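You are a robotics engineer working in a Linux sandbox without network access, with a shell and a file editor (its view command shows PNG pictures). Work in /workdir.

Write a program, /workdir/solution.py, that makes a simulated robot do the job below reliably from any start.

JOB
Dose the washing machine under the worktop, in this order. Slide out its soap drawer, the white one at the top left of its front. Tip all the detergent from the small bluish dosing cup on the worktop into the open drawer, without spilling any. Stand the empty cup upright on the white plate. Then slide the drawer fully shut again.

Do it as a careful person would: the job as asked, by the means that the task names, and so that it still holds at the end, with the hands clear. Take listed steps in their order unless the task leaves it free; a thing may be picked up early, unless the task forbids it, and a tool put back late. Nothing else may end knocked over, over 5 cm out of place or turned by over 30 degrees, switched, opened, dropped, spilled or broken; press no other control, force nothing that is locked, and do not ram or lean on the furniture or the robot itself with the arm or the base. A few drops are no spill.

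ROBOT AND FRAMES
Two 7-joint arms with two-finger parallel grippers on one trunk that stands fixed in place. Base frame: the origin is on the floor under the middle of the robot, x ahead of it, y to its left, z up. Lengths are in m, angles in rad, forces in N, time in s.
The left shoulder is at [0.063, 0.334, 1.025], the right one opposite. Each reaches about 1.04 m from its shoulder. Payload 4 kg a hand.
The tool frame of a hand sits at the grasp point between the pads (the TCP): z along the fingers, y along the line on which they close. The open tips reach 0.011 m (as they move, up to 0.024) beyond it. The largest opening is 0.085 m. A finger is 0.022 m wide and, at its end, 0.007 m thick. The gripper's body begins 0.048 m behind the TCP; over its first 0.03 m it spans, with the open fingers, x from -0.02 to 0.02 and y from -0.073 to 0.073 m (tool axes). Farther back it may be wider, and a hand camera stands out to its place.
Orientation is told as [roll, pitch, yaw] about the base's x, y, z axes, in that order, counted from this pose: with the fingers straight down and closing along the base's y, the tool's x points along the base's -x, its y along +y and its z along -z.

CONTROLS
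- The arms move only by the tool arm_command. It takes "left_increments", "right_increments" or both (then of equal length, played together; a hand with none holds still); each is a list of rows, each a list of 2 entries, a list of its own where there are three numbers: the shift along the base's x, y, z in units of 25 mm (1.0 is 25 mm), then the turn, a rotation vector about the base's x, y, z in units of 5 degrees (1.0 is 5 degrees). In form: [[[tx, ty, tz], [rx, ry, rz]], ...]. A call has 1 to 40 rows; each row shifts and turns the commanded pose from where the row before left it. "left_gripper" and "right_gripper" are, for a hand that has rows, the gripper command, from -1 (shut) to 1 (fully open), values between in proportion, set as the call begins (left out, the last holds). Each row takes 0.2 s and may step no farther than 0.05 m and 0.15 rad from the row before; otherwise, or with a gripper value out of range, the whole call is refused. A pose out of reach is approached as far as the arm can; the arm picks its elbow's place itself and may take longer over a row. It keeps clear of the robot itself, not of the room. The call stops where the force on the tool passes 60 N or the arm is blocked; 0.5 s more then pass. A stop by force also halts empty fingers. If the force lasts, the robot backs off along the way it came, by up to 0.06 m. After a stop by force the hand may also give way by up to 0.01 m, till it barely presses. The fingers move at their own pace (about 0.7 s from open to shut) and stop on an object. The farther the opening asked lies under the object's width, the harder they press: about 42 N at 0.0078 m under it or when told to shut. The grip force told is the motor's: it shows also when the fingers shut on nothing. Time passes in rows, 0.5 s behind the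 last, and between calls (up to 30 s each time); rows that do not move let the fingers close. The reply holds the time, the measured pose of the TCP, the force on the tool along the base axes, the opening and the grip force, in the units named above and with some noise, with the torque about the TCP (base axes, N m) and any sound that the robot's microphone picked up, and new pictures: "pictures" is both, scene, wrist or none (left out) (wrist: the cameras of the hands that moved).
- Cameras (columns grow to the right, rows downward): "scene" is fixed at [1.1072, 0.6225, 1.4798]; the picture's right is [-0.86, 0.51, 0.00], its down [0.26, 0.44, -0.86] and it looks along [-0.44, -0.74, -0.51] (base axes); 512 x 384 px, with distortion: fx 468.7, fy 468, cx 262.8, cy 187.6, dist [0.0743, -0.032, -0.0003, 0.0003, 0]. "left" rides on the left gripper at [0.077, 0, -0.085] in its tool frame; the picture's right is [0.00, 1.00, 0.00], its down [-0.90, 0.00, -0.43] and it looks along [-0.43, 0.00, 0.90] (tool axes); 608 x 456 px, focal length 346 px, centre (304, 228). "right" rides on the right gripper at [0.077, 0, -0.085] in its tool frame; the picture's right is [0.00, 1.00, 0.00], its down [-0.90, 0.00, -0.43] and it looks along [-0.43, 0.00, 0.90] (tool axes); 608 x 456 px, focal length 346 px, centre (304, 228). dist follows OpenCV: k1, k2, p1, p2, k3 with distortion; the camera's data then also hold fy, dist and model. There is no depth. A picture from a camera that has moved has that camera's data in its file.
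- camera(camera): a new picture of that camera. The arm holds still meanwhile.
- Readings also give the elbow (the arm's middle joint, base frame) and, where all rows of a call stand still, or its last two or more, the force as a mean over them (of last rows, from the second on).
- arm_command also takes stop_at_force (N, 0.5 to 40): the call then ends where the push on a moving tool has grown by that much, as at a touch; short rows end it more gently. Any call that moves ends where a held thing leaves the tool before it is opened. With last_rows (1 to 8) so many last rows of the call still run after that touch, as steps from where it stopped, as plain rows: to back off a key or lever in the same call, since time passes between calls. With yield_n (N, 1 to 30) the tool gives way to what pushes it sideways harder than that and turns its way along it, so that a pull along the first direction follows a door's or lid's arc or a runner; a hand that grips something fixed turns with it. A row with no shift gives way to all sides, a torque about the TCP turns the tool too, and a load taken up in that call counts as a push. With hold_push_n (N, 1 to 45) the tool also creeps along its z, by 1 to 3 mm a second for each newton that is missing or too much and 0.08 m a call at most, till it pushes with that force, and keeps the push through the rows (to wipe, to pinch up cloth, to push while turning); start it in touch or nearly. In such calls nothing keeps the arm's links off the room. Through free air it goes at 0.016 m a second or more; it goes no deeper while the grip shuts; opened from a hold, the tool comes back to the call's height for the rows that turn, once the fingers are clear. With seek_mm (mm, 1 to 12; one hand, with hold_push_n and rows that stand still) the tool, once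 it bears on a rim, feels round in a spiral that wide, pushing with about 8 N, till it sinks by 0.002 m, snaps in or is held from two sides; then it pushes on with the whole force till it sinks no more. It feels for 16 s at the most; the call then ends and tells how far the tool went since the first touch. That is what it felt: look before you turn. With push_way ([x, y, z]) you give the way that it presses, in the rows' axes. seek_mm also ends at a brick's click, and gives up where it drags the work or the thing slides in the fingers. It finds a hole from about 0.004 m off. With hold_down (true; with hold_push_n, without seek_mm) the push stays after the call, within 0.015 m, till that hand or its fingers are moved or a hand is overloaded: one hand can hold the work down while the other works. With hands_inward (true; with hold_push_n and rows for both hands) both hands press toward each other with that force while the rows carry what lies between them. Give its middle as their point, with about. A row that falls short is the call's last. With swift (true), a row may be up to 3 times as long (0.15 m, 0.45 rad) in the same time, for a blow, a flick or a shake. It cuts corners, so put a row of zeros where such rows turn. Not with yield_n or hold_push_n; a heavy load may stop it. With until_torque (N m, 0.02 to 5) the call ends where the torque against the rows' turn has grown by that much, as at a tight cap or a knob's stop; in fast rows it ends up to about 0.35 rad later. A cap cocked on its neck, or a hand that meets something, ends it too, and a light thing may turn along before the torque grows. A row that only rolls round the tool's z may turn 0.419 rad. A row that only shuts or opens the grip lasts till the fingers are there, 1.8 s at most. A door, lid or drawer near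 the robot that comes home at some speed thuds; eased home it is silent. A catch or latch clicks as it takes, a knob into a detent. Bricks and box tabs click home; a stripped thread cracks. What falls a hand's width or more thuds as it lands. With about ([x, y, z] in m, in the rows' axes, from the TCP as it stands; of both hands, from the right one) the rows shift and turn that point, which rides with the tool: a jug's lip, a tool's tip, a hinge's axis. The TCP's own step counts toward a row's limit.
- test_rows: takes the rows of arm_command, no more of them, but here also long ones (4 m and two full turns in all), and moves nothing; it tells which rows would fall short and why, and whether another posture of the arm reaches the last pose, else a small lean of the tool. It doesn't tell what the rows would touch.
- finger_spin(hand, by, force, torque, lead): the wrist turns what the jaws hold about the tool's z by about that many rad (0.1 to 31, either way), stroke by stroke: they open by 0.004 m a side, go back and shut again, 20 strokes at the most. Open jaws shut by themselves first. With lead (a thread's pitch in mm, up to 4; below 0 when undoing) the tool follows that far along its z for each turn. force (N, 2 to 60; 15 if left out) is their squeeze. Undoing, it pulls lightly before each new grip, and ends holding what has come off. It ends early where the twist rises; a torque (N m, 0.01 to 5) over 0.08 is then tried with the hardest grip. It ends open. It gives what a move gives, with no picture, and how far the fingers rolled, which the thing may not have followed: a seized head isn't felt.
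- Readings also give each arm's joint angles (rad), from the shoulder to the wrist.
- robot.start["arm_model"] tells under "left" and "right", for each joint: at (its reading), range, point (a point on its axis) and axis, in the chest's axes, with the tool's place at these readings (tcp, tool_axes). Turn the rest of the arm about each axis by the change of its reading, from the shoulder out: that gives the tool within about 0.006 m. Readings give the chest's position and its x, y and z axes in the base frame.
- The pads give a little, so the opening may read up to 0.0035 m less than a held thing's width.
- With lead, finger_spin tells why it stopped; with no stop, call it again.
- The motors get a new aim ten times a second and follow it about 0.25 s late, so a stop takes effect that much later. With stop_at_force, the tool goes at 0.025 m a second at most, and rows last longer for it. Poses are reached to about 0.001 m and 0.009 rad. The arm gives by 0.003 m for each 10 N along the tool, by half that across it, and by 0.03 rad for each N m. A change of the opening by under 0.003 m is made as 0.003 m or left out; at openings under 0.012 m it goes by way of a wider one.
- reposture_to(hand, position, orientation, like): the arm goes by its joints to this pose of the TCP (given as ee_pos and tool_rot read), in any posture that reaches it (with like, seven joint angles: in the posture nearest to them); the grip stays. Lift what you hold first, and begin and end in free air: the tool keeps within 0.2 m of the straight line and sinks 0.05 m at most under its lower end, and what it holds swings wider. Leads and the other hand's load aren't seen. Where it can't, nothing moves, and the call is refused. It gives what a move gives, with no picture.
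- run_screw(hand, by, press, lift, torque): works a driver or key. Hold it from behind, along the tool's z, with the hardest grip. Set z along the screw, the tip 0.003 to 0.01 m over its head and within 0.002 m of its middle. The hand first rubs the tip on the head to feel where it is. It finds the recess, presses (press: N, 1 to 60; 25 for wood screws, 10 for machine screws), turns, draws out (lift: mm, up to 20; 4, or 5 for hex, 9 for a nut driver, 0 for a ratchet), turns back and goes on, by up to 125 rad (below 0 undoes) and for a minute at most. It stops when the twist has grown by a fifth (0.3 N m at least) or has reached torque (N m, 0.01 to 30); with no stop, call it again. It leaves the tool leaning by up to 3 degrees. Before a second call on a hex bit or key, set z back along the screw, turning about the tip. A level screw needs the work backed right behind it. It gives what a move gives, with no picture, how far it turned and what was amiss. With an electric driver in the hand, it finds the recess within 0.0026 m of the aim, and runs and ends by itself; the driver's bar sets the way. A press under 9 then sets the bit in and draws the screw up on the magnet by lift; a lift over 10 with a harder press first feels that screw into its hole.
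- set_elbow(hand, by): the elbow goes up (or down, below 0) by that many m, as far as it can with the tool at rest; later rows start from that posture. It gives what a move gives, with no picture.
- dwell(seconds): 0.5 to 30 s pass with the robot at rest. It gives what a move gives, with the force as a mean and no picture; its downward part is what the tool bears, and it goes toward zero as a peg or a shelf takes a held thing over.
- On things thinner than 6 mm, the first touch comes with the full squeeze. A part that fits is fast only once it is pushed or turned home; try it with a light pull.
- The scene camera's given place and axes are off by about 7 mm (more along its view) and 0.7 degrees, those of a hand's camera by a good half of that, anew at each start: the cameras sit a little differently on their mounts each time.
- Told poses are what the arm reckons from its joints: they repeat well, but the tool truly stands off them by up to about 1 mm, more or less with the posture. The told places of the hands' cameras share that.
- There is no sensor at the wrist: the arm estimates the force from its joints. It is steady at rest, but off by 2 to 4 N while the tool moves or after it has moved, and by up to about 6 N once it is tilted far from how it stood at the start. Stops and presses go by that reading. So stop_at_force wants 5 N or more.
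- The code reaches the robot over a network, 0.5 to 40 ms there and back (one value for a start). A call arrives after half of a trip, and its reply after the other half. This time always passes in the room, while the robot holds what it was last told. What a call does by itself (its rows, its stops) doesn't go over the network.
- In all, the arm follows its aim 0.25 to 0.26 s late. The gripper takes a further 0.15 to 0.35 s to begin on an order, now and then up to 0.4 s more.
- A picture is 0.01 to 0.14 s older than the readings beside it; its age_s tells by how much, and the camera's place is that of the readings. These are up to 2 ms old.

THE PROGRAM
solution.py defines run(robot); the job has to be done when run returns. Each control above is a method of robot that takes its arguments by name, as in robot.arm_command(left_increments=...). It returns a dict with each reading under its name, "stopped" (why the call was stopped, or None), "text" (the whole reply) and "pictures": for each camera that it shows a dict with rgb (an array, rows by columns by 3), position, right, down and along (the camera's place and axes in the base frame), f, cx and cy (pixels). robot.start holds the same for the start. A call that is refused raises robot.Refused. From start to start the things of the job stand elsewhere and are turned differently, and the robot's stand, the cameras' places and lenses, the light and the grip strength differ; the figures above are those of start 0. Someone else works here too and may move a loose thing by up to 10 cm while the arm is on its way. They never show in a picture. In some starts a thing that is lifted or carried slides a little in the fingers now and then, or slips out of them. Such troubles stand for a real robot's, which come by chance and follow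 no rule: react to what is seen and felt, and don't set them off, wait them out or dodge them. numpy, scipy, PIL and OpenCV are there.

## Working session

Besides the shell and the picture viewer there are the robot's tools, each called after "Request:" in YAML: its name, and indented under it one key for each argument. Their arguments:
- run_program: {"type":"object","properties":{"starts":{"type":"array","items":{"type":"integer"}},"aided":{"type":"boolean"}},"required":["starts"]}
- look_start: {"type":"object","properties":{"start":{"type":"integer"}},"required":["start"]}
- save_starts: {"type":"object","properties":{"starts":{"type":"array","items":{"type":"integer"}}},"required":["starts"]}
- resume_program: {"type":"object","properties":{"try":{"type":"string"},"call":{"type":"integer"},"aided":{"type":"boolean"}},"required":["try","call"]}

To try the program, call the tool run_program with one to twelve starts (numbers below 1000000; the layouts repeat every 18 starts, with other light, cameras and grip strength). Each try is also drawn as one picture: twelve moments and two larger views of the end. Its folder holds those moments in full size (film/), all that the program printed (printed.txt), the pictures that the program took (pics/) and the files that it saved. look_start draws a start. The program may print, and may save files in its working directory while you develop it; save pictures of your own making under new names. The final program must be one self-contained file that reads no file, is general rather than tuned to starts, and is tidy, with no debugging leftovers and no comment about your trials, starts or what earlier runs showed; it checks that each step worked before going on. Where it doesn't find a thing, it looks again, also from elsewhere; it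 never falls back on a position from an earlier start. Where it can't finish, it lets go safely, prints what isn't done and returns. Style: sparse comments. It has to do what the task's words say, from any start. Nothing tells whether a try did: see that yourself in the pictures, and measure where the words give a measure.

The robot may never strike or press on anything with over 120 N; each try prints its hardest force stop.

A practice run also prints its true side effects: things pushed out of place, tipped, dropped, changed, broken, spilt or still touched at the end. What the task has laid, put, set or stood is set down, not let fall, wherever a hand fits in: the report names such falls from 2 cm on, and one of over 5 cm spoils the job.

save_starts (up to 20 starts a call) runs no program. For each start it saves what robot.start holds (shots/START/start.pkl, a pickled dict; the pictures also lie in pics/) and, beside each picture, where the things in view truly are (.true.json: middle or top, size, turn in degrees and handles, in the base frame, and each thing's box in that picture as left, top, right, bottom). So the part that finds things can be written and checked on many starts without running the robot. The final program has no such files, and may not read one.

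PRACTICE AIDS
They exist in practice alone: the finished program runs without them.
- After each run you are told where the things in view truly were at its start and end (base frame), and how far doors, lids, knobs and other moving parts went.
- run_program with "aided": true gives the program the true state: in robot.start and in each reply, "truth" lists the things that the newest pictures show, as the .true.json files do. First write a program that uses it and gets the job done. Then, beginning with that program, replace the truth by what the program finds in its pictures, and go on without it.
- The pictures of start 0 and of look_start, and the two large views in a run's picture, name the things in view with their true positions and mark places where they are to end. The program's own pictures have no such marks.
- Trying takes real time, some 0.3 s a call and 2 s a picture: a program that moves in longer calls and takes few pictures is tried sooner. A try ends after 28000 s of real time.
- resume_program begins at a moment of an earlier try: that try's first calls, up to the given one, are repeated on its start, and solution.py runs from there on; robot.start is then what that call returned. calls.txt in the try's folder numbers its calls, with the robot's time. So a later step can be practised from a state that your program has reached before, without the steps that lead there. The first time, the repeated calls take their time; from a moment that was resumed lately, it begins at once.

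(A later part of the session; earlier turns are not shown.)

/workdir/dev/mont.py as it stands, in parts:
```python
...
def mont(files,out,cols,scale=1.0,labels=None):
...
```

View /workdir/view/a.png

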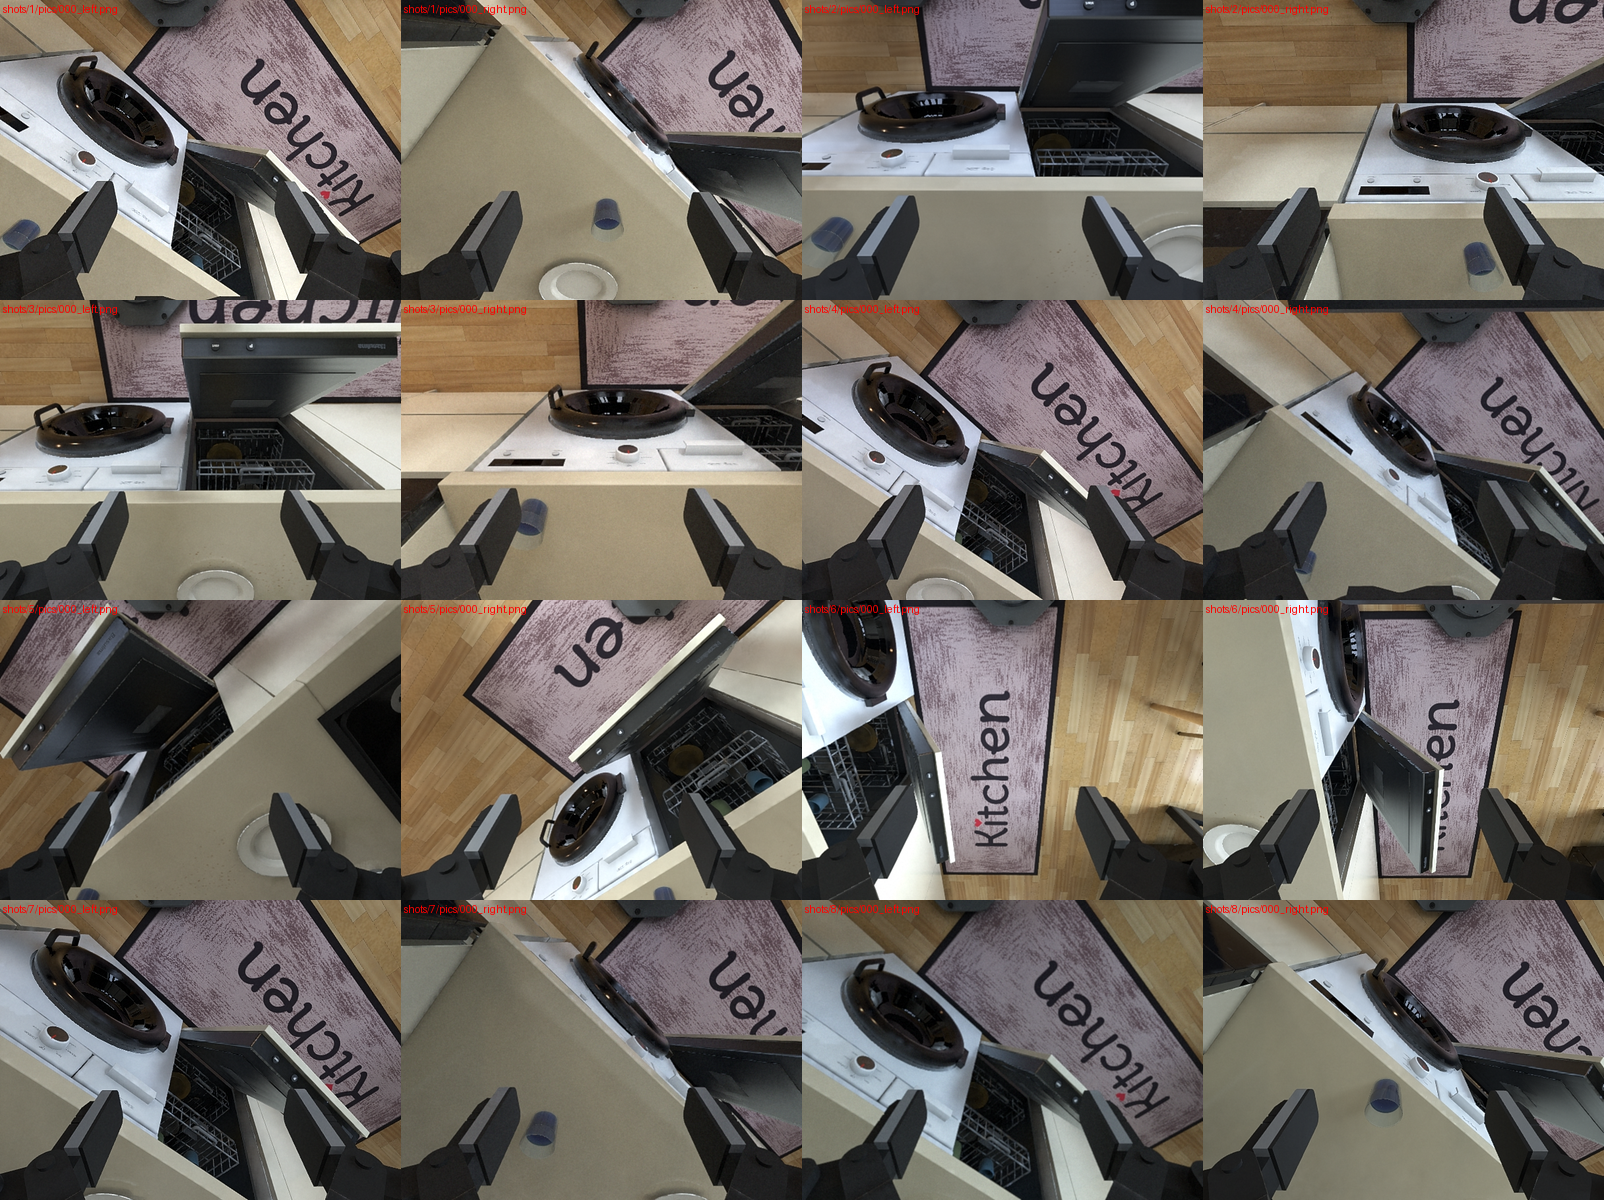

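View /workdir/view/b.png

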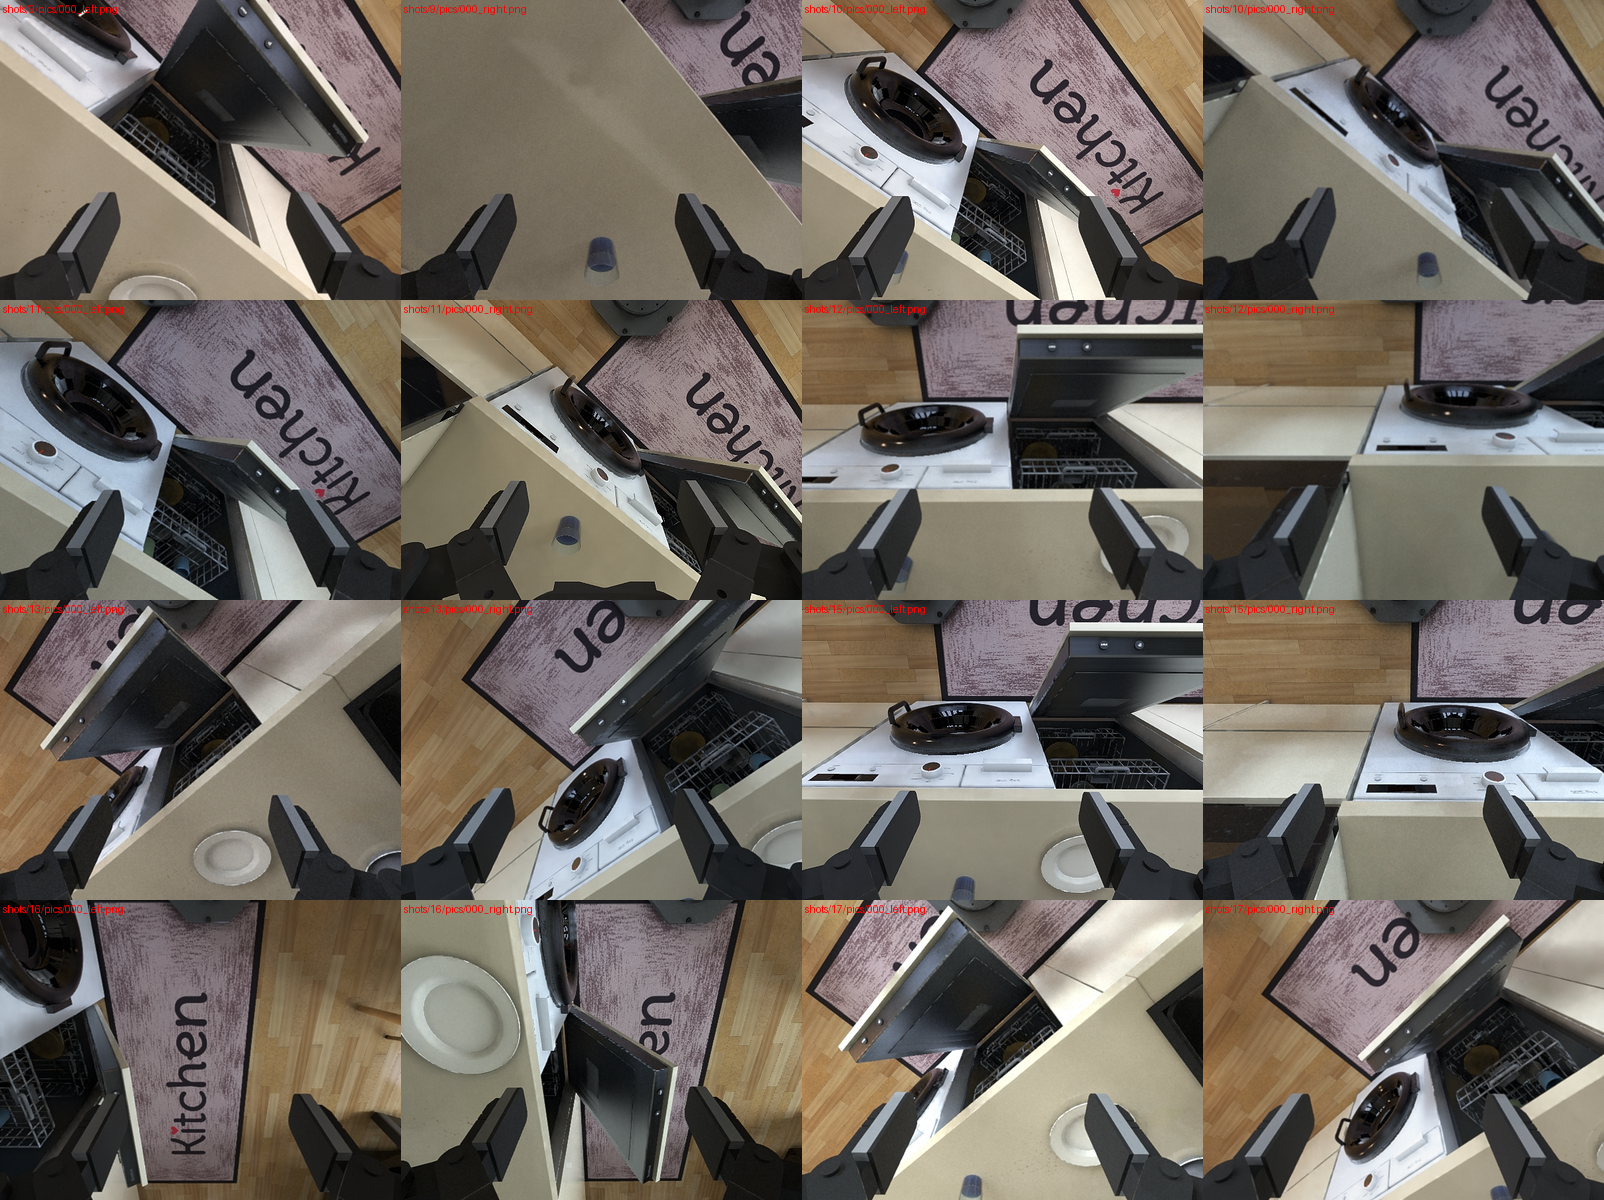

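```bash
cd /workdir; cat > dev/lib0.py <<'E'
import numpy as np, pickle, json
from scipy.spatial.transform import Rotation as Rot
R0=np.diag([-1.,1,-1])
def rot_of(rpy): return Rot.from_euler('xyz',rpy).as_matrix()@R0
def rpy_of(R): return Rot.from_matrix(R@R0.T).as_euler('xyz')
def unit(v): v=np.asarray(v,float); return v/np.linalg.norm(v)
def frame(z,x):
    z=unit(z); x=np.asarray(x,float); x=unit(x-z*(x@z)); return np.column_stack([x,np.cross(z,x),z])
class X:
    def __init__(s,robot):
        s.r=robot; s.s=robot.start; s.log=[]
    def pose(s,h): return np.array(s.s[h+'_ee_pos']),rot_of(s.s[h+'_tool_rot'])
    def note(s,tag,h):
        d=s.s
        print(tag,'t',d['t'],d[h+'_ee_pos'],d[h+'_tool_rot'],'F',d[h+'_ft_force'],'T',d[h+'_wrist_torque'],'gap',d[h+'_finger_gap'],d[h+'_gripper_force'],'q',d[h+'_joint angles'],'stop',d['stopped'],{k:v for k,v in d.items() if 'sound' in k})
        s.log.append((tag,{k:v for k,v in d.items() if k!='pictures'}))
    def go(s,h,p,R,step=0.03,turn=0.1,grip=None,tag='go',**kw):
        p0,Ra=s.pose(h); dp=np.array(p)-p0; rv=Rot.from_matrix(R@Ra.T).as_rotvec()
        n=max(1,int(np.ceil(max(np.linalg.norm(dp)/step,np.linalg.norm(rv)/turn))))
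        rows=[[list(dp/n/0.025),list(np.degrees(rv)/n/5)]]*n
        for i in range(0,n,40):
            a={h+'_increments':rows[i:i+40]}
            if grip is not None: a[h+'_gripper']=grip
            s.s=s.r.arm_command(**a,**kw)
            if s.s['stopped']: break
        s.note(tag,h)
    def grip(s,h,g,n=1):
        s.s=s.r.arm_command(**{h+'_increments':[[[0,0,0],[0,0,0]]]*n,h+'_gripper':g}); s.note('grip',h)
    def pic(s,c):
        s.s=s.r.camera(camera=c); return s.s['pictures'][c]
    def repo(s,h,p,R,like=None):
        a=dict(hand=h,position=list(map(float,p)),orientation=list(map(float,rpy_of(R))))
        if like is not None: a['like']=list(map(float,like))
        try: s.s=s.r.reposture_to(**a); s.note('repo',h); print(s.s['text'][:300]); return True
        except s.r.Refused as e: print('refused',e); return False
def truth(d,name):
    for t in d['truth']:
        if name in t['name']: return t
E
cat > dev/e1.py <<'E'
def run(robot):
    x=X(robot); h='left'
    print(robot.start['truth'])
    print([a for a in dir(robot) if not a.startswith('_')])
    H=np.array(truth(robot.start,'soap')['handles'][0])
    def look(cam,at,up=(0,0,1)):
        a=unit(np.array(at)-cam); Rc=frame(a,up)
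        R=Rc@Rot.from_euler('y',np.arctan2(.43,.9)).as_matrix()
        return np.array(cam)-R@np.array([0.077,0,-0.085]),R
    p,R=x.pose(h)
    for k in range(1,5):
        x.go(h,p,Rot.from_euler('z',k*np.pi/4).as_matrix()@R)
    x.pic(h)
    for cam in [(-0.25,0,0.35),(-0.25,0,0.2),(-0.2,-0.15,0.15),(-0.22,-0.0,0.12),(-0.18,0,0.09)]:
        p,R=look(H+cam,H)
        x.go(h,p,R); x.pic(h); x.pic('scene')
    print(x.s['text'])
E
cat dev/lib0.py dev/e1.py > solution.py
```

```text
(no output)
```

Request:
run_program:
  starts: [12]
  aided: true

```text
start 12: the program crashed; ended at 6 s after 5 calls; force stops 0; side effects: none; picture: runs/002_start12/film.png
truly, at the start (base frame, m): washing machine soap drawer middle [0.669, 0.403, 0.77], slid to 0.0 (shut 0.0, open 0.2); detergent dosing cup middle [0.737, 0.272, 0.93], turned -79.0 degrees; white side plate middle [0.684, 0.79, 0.91], turned -150.0 degrees; washing machine start button middle [0.586, -0.033, 0.76], slid to -0.0 (shut 0.0, open 0.002); washing machine power button middle [0.586, 0.072, 0.76], slid to -0.0 (shut 0.0, open 0.002); oven door middle [0.598, -0.391, 1.108], turned to -0.0 degrees (shut 0.0, open 88.0); dishwasher start key middle [0.303, 0.595, 0.75], slid to -0.0 (shut 0.0, open 0.003); washing machine program dial middle [0.578, 0.225, 0.776], turned to -0.0 degrees (shut 0.0, open 315.0)
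truly, at the end (base frame, m): washing machine soap drawer middle [0.669, 0.403, 0.77], slid to 0.0 (shut 0.0, open 0.2); detergent dosing cup middle [0.737, 0.272, 0.93], turned -79.0 degrees; white side plate middle [0.684, 0.79, 0.91], turned -150.0 degrees; washing machine start button middle [0.586, -0.033, 0.76], slid to -0.0 (shut 0.0, open 0.002); washing machine power button middle [0.586, 0.072, 0.76], slid to -0.0 (shut 0.0, open 0.002); oven door middle [0.598, -0.391, 1.108], turned to -0.0 degrees (shut 0.0, open 88.0); dishwasher start key middle [0.303, 0.595, 0.75], slid to -0.0 (shut 0.0, open 0.003); washing machine program dial middle [0.578, 0.225, 0.776], turned to -0.0 degrees (shut 0.0, open 315.0)
truly, parts that move: washing machine soap drawer slides from 0 (shut) to 200 (open) mm: 0 at the start, 0 to 0 on the way, 0 at the end; washing machine start button slides from 0 (shut) to 2 (open) mm: -0 at the start, -0 to -0 on the way, -0 at the end; washing machine power button slides from 0 (shut) to 2 (open) mm: -0 at the start, -0 to -0 on the way, -0 at the end; oven door turns from 0 (shut) to 88 (open) degrees: -0 at the start, -0 to -0 on the way, -0 at the end; dishwasher start key slides from 0 (shut) to 3 (open) mm: -0 at the start, -0 to -0 on the way, -0 at the end; washing machine program dial turns from 0 (shut) to 315 (open) degrees: -0 at the start, -0 to -0 on the way, -0 at the end
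ize': [0.18, 0.18, 0.02], 'yaw': -150.0, 'tilt': 0, 'foot_top_z': [0.9, 0.92]}, {'name': 'washing machine start button', 'centre': [0.586, -0.033, 0.76], 'handles': [[0.584, -0.033, 0.76]], 'moves': 'slides', 'axis': [1.0, 0.0, 0.0], 'now': -0.0, 'shut_open': [0.0, 0.002]}, {'name': 'washing machine power button', 'centre': [0.586, 0.072, 0.76], 'handles': [[0.584, 0.072, 0.76]], 'moves': 'slides', 'axis': [1.0, 0.0, 0.0], 'now': -0.0, 'shut_open': [0.0, 0.002]}, {'name': 'oven door', 'centre': [0.598, -0.391, 1.108], 'handles': [[0.53, -0.391, 1.303]], 'moves': 'turns', 'axis': [0.0, -1.0, 0.0], 'pivot': [0.585, -0.391, 0.87], 'now': -0.0, 'shut_open': [0.0, 88.0]}, {'name': 'dishwasher start key', 'centre': [0.303, 0.595, 0.75], 'handles': [[0.301, 0.595, 0.752]], 'moves': 'slides', 'axis': [0.47, 0.0, -0.88], 'now': -0.0, 'shut_open': [0.0, 0.003]}, {'name': 'washing machine program dial', 'centre': [0.578, 0.225, 0.776], 'handles': [[0.576, 0.225, 0.776]], 'moves': 'turns', 'axis': [1.0, 0.0, 0.0], 'pivot': [0.588, 0.225, 0.776], 'now': -0.0, 'shut_open': [0.0, 315.0]}]
['Refused', 'start']
go t 2.7 [0.3641, 0.496, 1.1762] [0.0, -0.006, 0.784] F [0.4, 1.0, -0.1] T [-0.18, 0.05, 0.02] gap 0.0852 0.0 q [0.7, 0.269, 1.618, 1.389, -0.274, 1.752, -3.058] stop None {}
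go t 4.6 [0.3623, 0.497, 1.1726] [0.002, -0.002, 1.342] F [0.7, 0.3, 0.5] T [-0.06, 0.16, -0.12] gap 0.0852 0.0 q [0.461, 0.71, 2.112, 1.396, -0.679, 2.051, -3.061] stop None {}
go t 5.3 [0.3608, 0.4969, 1.1717] [0.002, -0.002, 1.351] F [0.5, 0.5, 0.8] T [-0.09, 0.11, -0.1] gap 0.0852 0.1 q [0.463, 0.71, 2.115, 1.403, -0.677, 2.047, -3.063] stop None {}
go t 6.0 [0.3608, 0.4972, 1.1709] [-0.002, -0.009, 1.36] F [0.0, 0.6, 0.8] T [-0.15, 0.09, 0.01] gap 0.0852 0.0 q [0.469, 0.714, 2.128, 1.412, -0.681, 2.04, -3.067] stop None {}
Traceback (most recent call last):
  File "solution.py", line 54, in run
    x.go(h,p,R); x.pic(h); x.pic('scene')
    ~~~~^^^^^^^
  File "solution.py", line 18, in go
    p0,Ra=s.pose(h); dp=np.array(p)-p0; rv=Rot.from_matrix(R@Ra.T).as_rotvec()
          ~~~~~~^^^
  File "solution.py", line 12, in pose
    def pose(s,h): return np.array(s.s[h+'_ee_pos']),rot_of(s.s[h+'_tool_rot'])
                                   ~~~^^^^^^^^^^^^^
KeyError: 'left_ee_pos'
```

```bash
cd /workdir; sed -i "s/s.s=s.r.camera(camera=c); return s.s\['pictures'\]\[c\]/d=s.r.camera(camera=c); s.last=d; return d['pictures'][c]/" dev/lib0.py
sed -i "s/Rot.from_euler('z',k\*np.pi\/4)/Rot.from_euler('z',-k*np.pi\/4)/; s/print(x.s\['text'\])/print(x.s['text']); print(x.last.keys(), x.last['text'])/; /print(robot.start\['truth'\])/d" dev/e1.py; cat dev/lib0.py dev/e1.py > solution.py; ls runs/002_start12; cat runs/002_start12/calls.txt | cut -c1-200
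```

```text
calls.txt
film
film.png
pics
printed.txt
solution.py
1 2.7 s arm_command
2 4.6 s arm_command
3 5.3 s arm_command
4 6.0 s arm_command
5 6.0 s camera
```

Request:
run_program:
  starts: [12]
  aided: true

```text
start 12: the program ran to its end; ended at 14 s after 20 calls; force stops 0; side effects: none; picture: runs/003_start12/film.png
truly, at the start (base frame, m): washing machine soap drawer middle [0.669, 0.403, 0.77], slid to 0.0 (shut 0.0, open 0.2); detergent dosing cup middle [0.737, 0.272, 0.93], turned -79.0 degrees; white side plate middle [0.684, 0.79, 0.91], turned -150.0 degrees; washing machine start button middle [0.586, -0.033, 0.76], slid to -0.0 (shut 0.0, open 0.002); washing machine power button middle [0.586, 0.072, 0.76], slid to -0.0 (shut 0.0, open 0.002); oven door middle [0.598, -0.391, 1.108], turned to -0.0 degrees (shut 0.0, open 88.0); dishwasher start key middle [0.303, 0.595, 0.75], slid to -0.0 (shut 0.0, open 0.003); washing machine program dial middle [0.578, 0.225, 0.776], turned to -0.0 degrees (shut 0.0, open 315.0)
truly, at the end (base frame, m): washing machine soap drawer middle [0.669, 0.403, 0.77], slid to 0.0 (shut 0.0, open 0.2); detergent dosing cup middle [0.737, 0.272, 0.93], turned -79.0 degrees; white side plate middle [0.684, 0.79, 0.91], turned -150.0 degrees; washing machine program dial middle [0.578, 0.225, 0.776], turned to -0.0 degrees (shut 0.0, open 315.0); washing machine start button middle [0.586, -0.033, 0.76], slid to -0.0 (shut 0.0, open 0.002); washing machine power button middle [0.586, 0.072, 0.76], slid to -0.0 (shut 0.0, open 0.002); oven door middle [0.598, -0.391, 1.108], turned to -0.0 degrees (shut 0.0, open 88.0)
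truly, parts that move: washing machine soap drawer slides from 0 (shut) to 200 (open) mm: 0 at the start, 0 to 0 on the way, 0 at the end; washing machine start button slides from 0 (shut) to 2 (open) mm: -0 at the start, -0 to -0 on the way, -0 at the end; washing machine power button slides from 0 (shut) to 2 (open) mm: -0 at the start, -0 to -0 on the way, -0 at the end; oven door turns from 0 (shut) to 88 (open) degrees: -0 at the start, -0 to -0 on the way, -0 at the end; dishwasher start key slides from 0 (shut) to 3 (open) mm: -0 at the start, -0 to -0 on the way, -0 at the end; washing machine program dial turns from 0 (shut) to 315 (open) degrees: -0 at the start, -0 to -0 on the way, -0 at the end; dishwasher programme key slides from 0 (shut) to 3 (open) mm: -0 at the start, -0 to -0 on the way, -0 at the end
8] gap 0.0852 0.0 q [-0.051, 0.079, 0.513, 1.372, -0.04, 1.703, -1.801] stop None {}
go t 4.3 [0.3643, 0.4959, 1.1751] [0.002, -0.002, -1.572] F [0.0, 1.1, 0.2] T [-0.22, 0.02, -0.04] gap 0.0852 0.1 q [-0.093, 0.077, 0.463, 1.372, -0.037, 1.7, -1.019] stop None {}
go t 6.4 [0.3639, 0.496, 1.1753] [0.002, 0.005, -2.36] F [0.1, 0.3, -0.1] T [-0.06, 0.13, 0.05] gap 0.0852 0.1 q [-0.133, 0.073, 0.414, 1.375, -0.03, 1.696, -0.241] stop None {}
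go t 8.5 [0.3639, 0.4959, 1.1753] [-0.005, 0.0, -3.14] F [-1.2, 0.5, 0.4] T [-0.1, -0.15, -0.11] gap 0.0852 0.0 q [-0.171, 0.075, 0.368, 1.372, -0.023, 1.698, 0.534] stop None {}
go t 10.8 [0.3529, 0.427, 1.0342] [0.0, 0.82, -3.141] F [1.9, 0.9, 2.1] T [-0.02, 0.55, -0.2] gap 0.0852 0.1 q [0.063, -0.501, 0.585, 2.525, -0.401, 0.349, 0.894] stop None {}
go t 11.6 [0.3536, 0.4277, 1.0332] [0.002, 0.82, -3.14] F [1.4, 0.6, 2.5] T [0.01, 0.53, -0.14] gap 0.0852 0.0 q [0.072, -0.497, 0.593, 2.527, -0.403, 0.344, 0.897] stop None {}
go t 12.4 [0.3536, 0.4277, 1.0333] [0.002, 0.82, -3.14] F [1.3, 0.5, 2.3] T [0.02, 0.52, -0.12] gap 0.0852 0.1 q [0.072, -0.497, 0.593, 2.527, -0.403, 0.344, 0.897] stop None {}
go t 13.2 [0.3536, 0.4277, 1.0333] [0.002, 0.82, -3.14] F [1.3, 0.5, 2.4] T [0.01, 0.52, -0.12] gap 0.0852 0.0 q [0.072, -0.497, 0.593, 2.527, -0.403, 0.344, 0.897] stop None {}
go t 13.9 [0.3536, 0.4277, 1.0333] [0.002, 0.82, -3.14] F [1.4, 0.3, 2.6] T [0.05, 0.53, -0.11] gap 0.0852 0.1 q [0.072, -0.497, 0.593, 2.527, -0.403, 0.344, 0.897] stop None {}
t: 13.9
left_ee_pos: [0.3536, 0.4277, 1.0333]
left_tool_rot: [0.002, 0.82, -3.14]
left_ft_force: [1.4, 0.3, 2.6]
left_wrist_torque: [0.05, 0.53, -0.11]
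left_finger_gap: 0.0852
left_gripper_force: 0.1
left_joint angles: [0.072, -0.497, 0.593, 2.527, -0.403, 0.344, 0.897]
left_elbow: [-0.137, 0.3508, 1.3962]
left hand out of reach, approached as far as the arm can: row 1 (row 1: joint 4 at its end (1 is at the shoulder); short by 0.029 m and 0.07 rad)
right_ee_pos: [0.4599, 0.0054, 1.1457]
right_tool_rot: [0.0, 0.0, 0.0]
right_ft_force: [0.9, 0.3, -0.1]
right_wrist_torque: [0.01, 0.09, -0.04]
right_finger_gap: 0.0852
right_gripper_force: 0.1
right_joint angles: [0.689, 0.536, -0.014, 0.815, 0.007, 1.791, 2.442]
right_elbow: [0.229, -0.198, 1.3869]
left joints allow a turn about the tool's z of: [4.538, -4.887]
chest position: [0.0, -0.0002, 1.0247]
chest axes: [[1.0, 0.0, 0.0], [0.0, 1.0, 0.0], [0.0, 0.0, 1.0]]
dict_keys(['stopped', 'text', 'taken', 'truth', 'pictures']) taken
```

View /workdir/runs/003_start12/film.png

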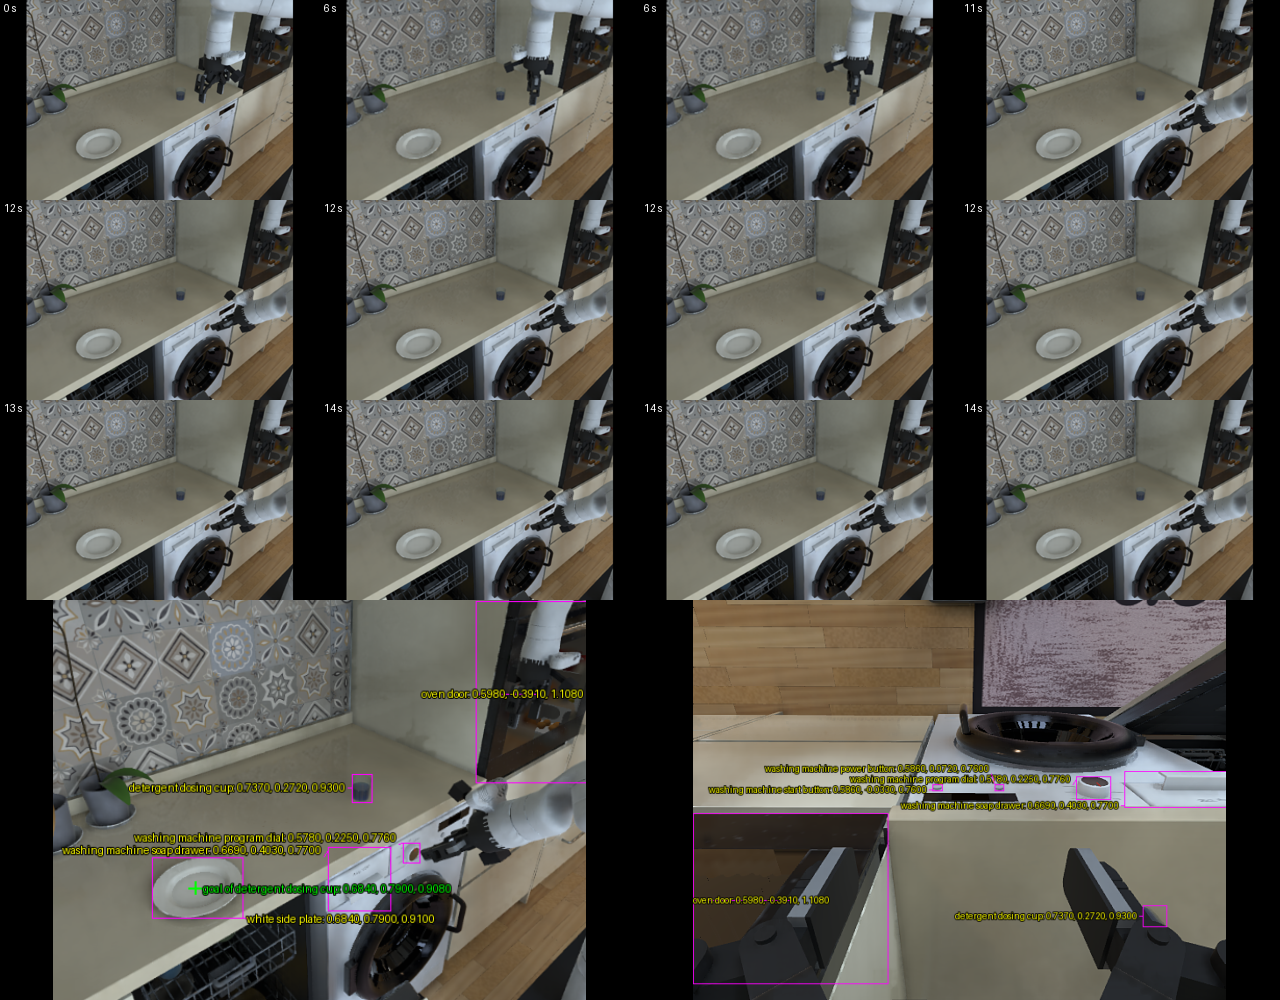

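```bash
cd /workdir; ls runs/003_start12/pics runs/003_start12/film; head -c 600 runs/003_start12/pics/*left.json | head -20
```

```text
runs/003_start12/film:
00_0s.png
01_6s.png
02_6s.png
03_11s.png
04_12s.png
05_12s.png
06_12s.png
07_12s.png
08_13s.png
09_14s.png
10_14s.png
11_14s.png

runs/003_start12/pics:
000_left.json
000_left.png
000_right.json
000_right.png
000_scene.json
000_scene.png
006_left.json
006_left.png
008_left.json
008_left.png
009_scene.json
009_scene.png
011_left.json
011_left.png
012_scene.json
012_scene.png
014_left.json
014_left.png
015_scene.json
015_scene.png
017_left.json
017_left.png
018_scene.json
018_scene.png
020_left.json
020_left.png
021_scene.json
021_scene.png
==> runs/003_start12/pics/000_left.json <==
{"position": [0.2875, 0.4968, 1.2596], "right": [0.0005, 1.0, 0.0002], "down": [0.9018, -0.0005, 0.4321], "along": [0.4321, -0.0, -0.9018], "f": 346.3, "cx": 304.0, "cy": 228.0, "age_s": 0.021}
==> runs/003_start12/pics/006_left.json <==
{"position": [0.4412, 0.4959, 1.2595], "right": [0.0011, -1.0, -0.0041], "down": [-0.9034, -0.0027, 0.4288], "along": [-0.4288, 0.0032, -0.9034], "f": 346.3, "cx": 304.0, "cy": 228.0, "age_s": 0.041}
==> runs/003_start12/pics/008_left.json <==
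{"position": [0.3442, 0.4277, 1.1478], "right": [0.0001, -1.0, 0.0009], "down": [-0.9297, -0.0005, -0.3682], "along": [0.3682, -0.0008, -0.9297], "f": 346.3, "cx": 304.0, "cy": 228.0, "age_s": 0.025}
==> runs/003_start12/pics/011_left.json <==
{"position": [0.3447, 0.4285, 1.1467], "right": [0.0004, -1.0, 0.0016], "down": [-0.9301, -0.001, -0.3674], "along": [0.3674, -0.0014, -0.9301], "f": 346.3, "cx": 304.0, "cy": 228.0, "age_s": 0.028}
==> runs/003_start12/pics/014_left.json <==
{"position": [0.3446, 0.4285, 1.1468], "right": [0.0004, -1.0, 0.0014], "down": [-0.93, -0.0009, -0.3675], "along": [0.3675, -0.0012, -0.93], "f": 346.3, "cx": 304.0, "cy": 228.0, "age_s": 0.031}
==> runs/003_start12/pics/017_left.json <==
{"position": [0.3446, 0.4285, 1.1468], "right": [0.0004, -1.0, 0.0013], "down": [-0.93, -0.0009, -0.3676], "along": [0.3676, -0.0012, -0.93], "f": 346.3, "cx": 304.0, "cy": 228.0, "age_s": 0.025}
==> runs/003_start12/pics/020_left.json <==
{"position": [0.3446, 0.4285, 1.1468], "right": [0.0004, -1.0, 0.0013], "down": [-0.93, -0.0009, -0.3676], "along": [0.3676, -0.0012, -0.93], "f": 346.3, "cx": 304.0, "cy": 228.0, "age_s": 0.038}
```

```bash
cd /workdir; cat > dev/kin0.py <<'E'
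class Kin:
    def __init__(s,start,h):
        m=start['arm_model'][h]; A=np.array(start['chest axes']).T; c=np.array(start['chest position'])
        s.at=np.array(m['at']); s.lo,s.hi=np.array(m['range']).T
        s.pt=np.array(m['point'])@A.T+c; s.ax=np.array(m['axis'])@A.T; s.ax/=np.linalg.norm(s.ax,axis=1)[:,None]
        s.tcp=A@np.array(m['tcp'])+c; s.R=A@np.array(m['tool_axes']).T
        s.K=np.array([np.cross(np.eye(3),a) for a in s.ax]); s.K2=s.K@s.K
    def fk(s,q):
        q=np.atleast_2d(q); d=q-s.at; N=len(q)
        R=np.broadcast_to(np.eye(3),(N,3,3)); t=np.zeros((N,3)); P=np.empty((N,7,3)); A=np.empty((N,7,3))
        for j in range(7):
            P[:,j]=R@s.pt[j]+t; A[:,j]=R@s.ax[j]
            Rj=np.eye(3)+np.sin(d[:,j])[:,None,None]*s.K[j]+(1-np.cos(d[:,j]))[:,None,None]*s.K2[j]
            R=R@Rj; t=P[:,j]-R@s.pt[j]
        return R@s.tcp+t,R@s.R,P,A
    def ik(s,p,R,q,it=60,margin=0.05):
        q=np.array(np.atleast_2d(q),float)
        for _ in range(it):
            pp,RR,P,A=s.fk(q)
            e=np.concatenate([p-pp,0.3*Rot.from_matrix(R@RR.transpose(0,2,1)).as_rotvec()],1)
            J=np.concatenate([np.cross(A,pp[:,None]-P),0.3*A],2).transpose(0,2,1)
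            dq=(J.transpose(0,2,1)@np.linalg.solve(J@J.transpose(0,2,1)+1e-3*np.eye(6),e[...,None]))[...,0]
            dq*=np.minimum(1,0.4/np.abs(dq).max(1))[:,None]
            q=np.clip(q+dq,s.lo+margin,s.hi-margin)
        return q,np.linalg.norm(e,axis=1)
E
cat > dev/t.py <<'E'
exec(open('dev/lib0.py').read()); exec(open('dev/kin0.py').read())
np.set_printoptions(precision=3,suppress=True,linewidth=150)
d=pickle.load(open('shots/12/start.pkl','rb'))
k=Kin(d,'left')
p,R,P,A=k.fk([0.072, -0.497, 0.593, 2.527, -0.403, 0.344, 0.897]); print(p,rpy_of(R[0]),P)
for h in ['left','right']:
    k=Kin(d,h);p,R,P,A=k.fk(np.zeros(7)); print(p,R,P,A)
for s in range(18):
    d=pickle.load(open(f'shots/{s}/start.pkl','rb')); print(s,d['left_joint angles'],d['right_joint angles'],d['pictures']['left']['f'],d['pictures']['right']['f'],d['pictures']['left']['rgb'].shape,d['pictures']['scene']['rgb'].shape,d['pictures']['scene'].get('model'),d['pictures']['left'].get('model'))
    for h in ['left','right']:
        R=rot_of(d[h+'_tool_rot']); c=d['pictures'][h]; print('    ',R.T@(c['position']-d[h+'_ee_pos']),R.T@c['along'],R.T@c['right'])
E
python3 dev/t.py
```

```text
[[0.353 0.427 1.032]] [ 0.     0.818 -3.141] [[[ 0.06   0.33   0.896]
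  [ 0.06   0.335  1.025]
  [-0.039  0.349  1.21 ]
  [-0.137  0.35   1.396]
  [ 0.039  0.4    1.296]
  [ 0.128  0.428  1.244]
  [ 0.25   0.427  1.13 ]]]
[[0.06  0.328 2.069]] [[[-1.  0. -0.]
  [-0. -1.  0.]
  [-0.  0.  1.]]] [[[0.06  0.33  0.896]
  [0.06  0.335 1.025]
  [0.06  0.342 1.235]
  [0.06  0.335 1.445]
  [0.06  0.329 1.654]
  [0.06  0.329 1.76 ]
  [0.06  0.328 1.927]]] [[[ 0.  0. -1.]
  [-0.  1.  0.]
  [-0.  0.  1.]
  [-0.  1.  0.]
  [-0. -0.  1.]
  [-0.  1. -0.]
  [-0.  0.  1.]]]
[[ 0.06  -0.329  2.069]] [[[-1. -0. -0.]
  [ 0. -1.  0.]
  [-0.  0.  1.]]] [[[ 0.06  -0.33   0.896]
  [ 0.06  -0.336  1.025]
  [ 0.06  -0.342  1.235]
  [ 0.06  -0.336  1.445]
  [ 0.06  -0.329  1.654]
  [ 0.06  -0.329  1.76 ]
  [ 0.06  -0.329  1.927]]] [[[ 0.  0.  1.]
  [-0.  1.  0.]
  [ 0. -0. -1.]
  [ 0.  1.  0.]
  [ 0.  0. -1.]
  [ 0.  1.  0.]
  [ 0. -0. -1.]]]
0 [0.623, 0.171, -0.035, 1.236, 0.005, 1.735, 2.487] [-0.278, 0.185, -0.738, 1.478, 0.124, 1.525, 2.686] 346.3 346.3 (456, 608, 3) (384, 512, 3) radial None
     [ 0.077 -0.001 -0.085] [-0.429  0.001  0.903] [ 0.001  1.    -0.001]
     [ 0.077 -0.001 -0.085] [-0.429  0.002  0.903] [ 0.002  1.    -0.001]
1 [0.599, 0.112, -0.01, 1.398, 0.0, 1.63, 2.531] [-0.405, 0.183, -0.88, 1.328, 0.143, 1.693, 2.693] 346.3 346.3 (456, 608, 3) (384, 512, 3) radial None
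     [ 0.076 -0.001 -0.085] [-0.429 -0.     0.903] [-0.001  1.    -0.   ]
     [ 0.077 -0.001 -0.085] [-0.429 -0.001  0.903] [0.    1.    0.001]
2 [0.539, 0.304, 1.192, 1.445, -0.283, 1.58, -2.508] [0.866, 0.426, -0.007, 1.089, 0.002, 1.627, 2.271] 346.3 346.3 (456, 608, 3) (384, 512, 3) radial None
     [ 0.076  0.    -0.084] [-0.431  0.     0.902] [0.002 1.    0.001]
     [ 0.076 -0.    -0.085] [-0.43   0.001  0.903] [ 0.001  1.    -0.   ]
3 [0.021, 0.023, -0.178, 1.477, 0.003, 1.644, 2.943] [0.115, 0.339, -0.564, 1.276, 0.178, 1.578, 2.489] 346.3 346.3 (456, 608, 3) (384, 512, 3) radial None
     [ 0.077 -0.    -0.084] [-0.431 -0.003  0.902] [-0.001  1.     0.003]
     [ 0.077 -0.001 -0.085] [-0.431 -0.002  0.902] [0.    1.    0.003]
4 [0.724, 0.218, 0.07, 1.108, -0.017, 1.819, 2.478] [1.477, -0.145, 0.864, 1.356, 0.113, 1.88, 2.56] 346.3 346.3 (456, 608, 3) (384, 512, 3) radial None
     [ 0.076  0.    -0.085] [-0.431  0.001  0.903] [ 0.001  1.    -0.001]
     [ 0.076  0.    -0.084] [-0.431  0.001  0.902] [ 0.     1.    -0.001]
5 [-0.063, 0.225, -0.59, 1.309, 0.126, 1.644, 2.635] [-0.475, 0.265, -1.087, 1.316, 0.232, 1.693, 2.571] 346.3 346.3 (456, 608, 3) (384, 512, 3) radial None
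     [ 0.077  0.    -0.084] [-0.431 -0.     0.902] [-0.002  1.    -0.001]
     [ 0.077  0.    -0.084] [-0.431 -0.001  0.902] [-0.001  1.     0.   ]
6 [0.915, 0.51, 0.134, 0.593, -0.073, 2.042, 2.311] [1.531, -0.368, 0.956, 1.405, 0.318, 1.937, 2.649] 346.3 346.3 (456, 608, 3) (384, 512, 3) radial None
     [ 0.077 -0.    -0.085] [-0.429 -0.001  0.903] [0.    1.    0.001]
     [ 0.077 -0.    -0.084] [-0.429 -0.001  0.903] [0.    1.    0.001]
7 [0.098, 0.284, -0.492, 1.333, 0.133, 1.557, 2.566] [-0.227, 0.152, -0.632, 1.428, 0.086, 1.592, 2.744] 346.3 346.3 (456, 608, 3) (384, 512, 3) radial None
     [ 0.076 -0.    -0.085] [-0.43   0.     0.903] [-0.001  1.    -0.001]
     [ 0.076 -0.    -0.084] [-0.431  0.     0.903] [0.001 1.    0.   ]
8 [0.007, 0.23, -0.517, 1.325, 0.112, 1.616, 2.635] [-0.141, 0.253, -0.721, 1.325, 0.168, 1.623, 2.587] 346.3 346.3 (456, 608, 3) (384, 512, 3) radial None
     [ 0.077  0.001 -0.084] [-0.43   0.001  0.903] [-0.002  1.    -0.001]
     [ 0.077  0.    -0.085] [-0.43   0.     0.903] [-0.003  1.    -0.002]
9 [0.578, 0.754, -0.089, 0.518, 0.066, 1.871, 2.517] [0.031, 0.136, 0.559, 1.503, -0.075, 1.525, -2.616] 346.3 346.3 (456, 608, 3) (384, 512, 3) radial None
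     [ 0.077  0.001 -0.084] [-0.432  0.     0.902] [-0.     1.    -0.001]
     [ 0.076  0.001 -0.084] [-0.431 -0.     0.902] [-0.001  1.     0.   ]
10 [0.555, 0.147, -0.084, 1.227, 0.014, 1.768, 2.505] [0.487, 0.014, -0.024, 1.358, 0.0, 1.768, 2.628] 346.3 346.3 (456, 608, 3) (384, 512, 3) radial None
     [ 0.077 -0.    -0.085] [-0.431  0.001  0.902] [-0.     1.    -0.001]
     [ 0.077 -0.    -0.084] [-0.431  0.001  0.902] [-0.001  1.    -0.001]
11 [-0.002, 0.314, -0.653, 1.325, 0.188, 1.564, 2.512] [0.452, 0.012, -0.063, 1.408, 0.0, 1.721, 2.627] 346.3 346.3 (456, 608, 3) (384, 512, 3) radial None
     [ 0.078 -0.    -0.084] [-0.429  0.001  0.903] [ 0.     1.    -0.002]
     [ 0.076  0.    -0.082] [-0.43   0.001  0.903] [ 0.     1.    -0.001]
12 [-0.002, 0.077, 0.562, 1.375, -0.04, 1.7, -2.583] [0.689, 0.536, -0.014, 0.815, 0.007, 1.791, 2.442] 346.3 346.3 (456, 608, 3) (384, 512, 3) radial None
     [ 0.076  0.001 -0.084] [-0.432  0.     0.902] [-0.001  1.    -0.   ]
     [ 0.076  0.    -0.085] [-0.432  0.     0.902] [ 0.  1. -0.]
13 [0.499, 0.141, -0.141, 1.22, 0.021, 1.78, 2.505] [-0.501, 0.241, -1.077, 1.293, 0.213, 1.728, 2.613] 346.3 346.3 (456, 608, 3) (384, 512, 3) radial None
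     [ 0.078  0.    -0.085] [-0.43  -0.     0.903] [-0.  1.  0.]
     [ 0.077  0.001 -0.084] [-0.429 -0.     0.903] [-0.001  1.     0.   ]
14 [0.695, 0.182, 0.049, 1.215, -0.009, 1.747, 2.494] [0.974, -0.051, 0.471, 1.395, 0.024, 1.792, 2.644] 346.3 346.3 (456, 608, 3) (384, 512, 3) radial None
     [ 0.077  0.001 -0.084] [-0.429  0.     0.903] [-0.001  1.    -0.001]
     [ 0.077  0.    -0.085] [-0.429 -0.     0.903] [-0.001  1.    -0.   ]
15 [-0.019, 0.01, 0.195, 1.464, -0.002, 1.669, -2.927] [0.855, 0.394, 0.016, 1.134, -0.007, 1.611, 2.3] 346.3 346.3 (456, 608, 3) (384, 512, 3) radial None
     [ 0.076 -0.    -0.084] [-0.43   0.001  0.903] [0.002 1.    0.   ]
     [ 0.076 -0.    -0.085] [-0.43   0.001  0.903] [ 0.     1.    -0.001]
16 [0.904, 0.41, 0.086, 1.047, -0.035, 1.684, 2.313] [-2.079, -0.229, -1.485, 1.508, -0.229, 1.655, -2.564] 346.3 346.3 (456, 608, 3) (384, 512, 3) radial None
     [ 0.076  0.    -0.085] [-0.429  0.     0.903] [-0.001  1.    -0.001]
     [ 0.076 -0.    -0.085] [-0.43  -0.001  0.903] [-0.     1.     0.001]
17 [0.581, 0.113, -0.019, 1.258, 0.002, 1.768, 2.541] [0.506, 0.002, -0.002, 1.44, 0.0, 1.702, 2.634] 346.3 346.3 (456, 608, 3) (384, 512, 3) radial None
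     [ 0.076 -0.001 -0.085] [-0.43  -0.     0.903] [-0.001  1.    -0.   ]
     [ 0.077 -0.001 -0.085] [-0.43   0.001  0.903] [ 0.     1.    -0.001]
```

```bash
cd /workdir; cat > dev/geo.py <<'E'
import numpy as np, pickle, json, cv2
from PIL import Image, ImageDraw
def truths(s):
    T={}
    for c in ['scene','left','right']:
        for t in json.load(open(f'/workdir/shots/{s}/pics/000_{c}.true.json'))['things']: T.setdefault(t['name'],t)
    return T
def mframe(s):
    t=truths(s%18)['washing machine soap drawer']; a=-np.array(t['axis']); th=np.round(np.arctan2(a[1],a[0])/(np.pi/4))*np.pi/4
    o=np.array(t['handles'][0]); o[2]=0
    return o,np.array([[np.cos(th),-np.sin(th),0],[np.sin(th),np.cos(th),0],[0,0,1]])
def loadpic(f):
    c=json.load(open(f[:-4]+'.json')); c={k:(np.array(v) if isinstance(v,list) else v) for k,v in c.items()}
    c['rgb']=np.array(Image.open(f).convert('RGB')); return c
def proj(c,P):
    d=np.asarray(P,float)-c['position']; z=d@c['along']; x=d@c['right']/z; y=d@c['down']/z
    if 'dist' in c:
        k1,k2,p1,p2,k3=c['dist']; r=x*x+y*y; g=1+k1*r+k2*r*r+k3*r**3
        x,y=x*g+2*p1*x*y+p2*(r+2*x*x),y*g+p1*(r+2*y*y)+2*p2*x*y
        z=np.where(r>1.2,-1,z)
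    return np.stack([c['cx']+c['f']*x,c['cy']+c.get('fy',c['f'])*y],-1),z
def ray(c,px):
    px=np.asarray(px,float).reshape(-1,1,2); K=np.array([[c['f'],0,c['cx']],[0,c.get('fy',c['f']),c['cy']],[0,0,1]])
    n=cv2.undistortPoints(px,K,np.array(c.get('dist',np.zeros(5)),float))[:,0]
    return n[:,:1]*c['right']+n[:,1:]*c['down']+c['along']
def rectify(c,o,M,O,a,b,ra,rb,res,grid=0.05):
    A=np.arange(ra[0],ra[1],res*np.sign(ra[1]-ra[0])); B=np.arange(rb[0],rb[1],res*np.sign(rb[1]-rb[0]))
    P=(np.array(O)+A[None,:,None]*np.array(a)+B[:,None,None]*np.array(b))@M.T+o
    px,z=proj(c,P); px[z<0.02]=-10
    im=Image.fromarray(cv2.remap(c['rgb'],(px[...,0]-.5).astype('f4'),(px[...,1]-.5).astype('f4'),cv2.INTER_CUBIC))
    if grid:
        D=ImageDraw.Draw(im)
        ga=np.arange(np.ceil(min(ra)/grid),np.floor(max(ra)/grid)+1)*grid; gb=np.arange(np.ceil(min(rb)/grid),np.floor(max(rb)/grid)+1)*grid
        for g in ga:
            x=abs(g-ra[0])/res; D.text((x-10,12),f'{g:.2f}',fill=(255,255,0))
            for h in gb: y=abs(h-rb[0])/res; D.line([x-2,y,x+2,y],fill=(255,0,0)); D.line([x,y-2,x,y+2],fill=(255,0,0))
        for h in gb: D.text((2,abs(h-rb[0])/res-5),f'{h:.2f}',fill=(255,255,0))
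    return im
E
cat > dev/t.py <<'E'
import sys; sys.path.insert(0,'dev')
from geo import *; from mont import mont
ims=[]
for s in [15,12,17,9]:
    o,M=mframe(s); c=loadpic(f'shots/{s}/pics/000_scene.png')
    ims.append(rectify(c,o,M,(0,0,.9),(0,1,0),(1,0,0),(1.3,-0.7),(0.8,-0.2),0.0025,0.1))
mont(ims,'view/a.png',2)
for s in range(18):
    o,M=mframe(s); T=truths(s)
    f=lambda p:np.round((np.array(p)-o)@M,3)
    print(s,'robot',f([0,0,0])[:2],'head',round(-np.degrees(np.arctan2(M[1,0],M[0,0]))),'Lsh',f([.06,.334,0])[:2],'Rsh',f([.06,-.334,0])[:2],'cup',f(T['detergent dosing cup']['centre'])[:2],'plate',f(T['white side plate']['centre'])[:2])
E
python3 dev/t.py
```

```text
0 robot [-0.464 -0.407] head 45 Lsh [-0.658 -0.129] Rsh [-0.185 -0.601] cup [0.256 0.062] plate [0.225 0.273]
1 robot [-0.464 -0.458] head 45 Lsh [-0.658 -0.18 ] Rsh [-0.185 -0.652] cup [ 0.124 -0.174] plate [ 0.328 -0.057]
2 robot [-0.564 -0.407] head 0 Lsh [-0.504 -0.073] Rsh [-0.504 -0.741] cup [ 0.083 -0.233] plate [0.153 0.357]
3 robot [-0.564 -0.107] head 0 Lsh [-0.504  0.227] Rsh [-0.504 -0.441] cup [ 0.055 -0.346] plate [0.266 0.192]
4 robot [-0.564 -0.408] head 45 Lsh [-0.757 -0.129] Rsh [-0.285 -0.602] cup [ 0.28  -0.221] plate [0.148 0.178]
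5 robot [-0.513  0.742] head -45 Lsh [-0.235  0.936] Rsh [-0.707  0.464] cup [0.062 0.08 ] plate [0.233 0.497]
6 robot [-0.514 -0.457] head 90 Lsh [-0.848 -0.397] Rsh [-0.18  -0.397] cup [ 0.341 -0.207] plate [0.207 0.246]
7 robot [-0.464 -0.458] head 45 Lsh [-0.658 -0.18 ] Rsh [-0.185 -0.652] cup [ 0.205 -0.245] plate [0.206 0.143]
8 robot [-0.514 -0.507] head 45 Lsh [-0.708 -0.228] Rsh [-0.235 -0.701] cup [ 0.041 -0.246] plate [0.185 0.184]
9 robot [-0.514 -0.158] head 45 Lsh [-0.708  0.121] Rsh [-0.235 -0.351] cup [ 0.286 -0.037] plate [0.229 0.443]
10 robot [-0.514 -0.408] head 45 Lsh [-0.708 -0.129] Rsh [-0.235 -0.602] cup [0.088 0.018] plate [0.209 0.3  ]
11 robot [-0.514 -0.457] head 45 Lsh [-0.708 -0.179] Rsh [-0.235 -0.651] cup [ 0.088 -0.198] plate [0.279 0.041]
12 robot [-0.564 -0.407] head 0 Lsh [-0.504 -0.073] Rsh [-0.504 -0.741] cup [ 0.173 -0.135] plate [0.12  0.383]
13 robot [-0.464  0.693] head -45 Lsh [-0.185  0.887] Rsh [-0.658  0.414] cup [0.206 0.037] plate [0.195 0.315]
14 robot [-0.514 -0.457] head 45 Lsh [-0.708 -0.179] Rsh [-0.235 -0.651] cup [ 0.214 -0.088] plate [0.197 0.12 ]
15 robot [-0.564 -0.407] head 0 Lsh [-0.504 -0.073] Rsh [-0.504 -0.741] cup [ 0.247 -0.098] plate [0.168 0.163]
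16 robot [-0.514 -0.457] head 90 Lsh [-0.848 -0.397] Rsh [-0.18  -0.397] cup [ 0.083 -0.303] plate [ 0.099 -0.06 ]
17 robot [-0.464  0.693] head -45 Lsh [-0.185  0.887] Rsh [-0.658  0.414] cup [0.149 0.163] plate [0.218 0.464]
```

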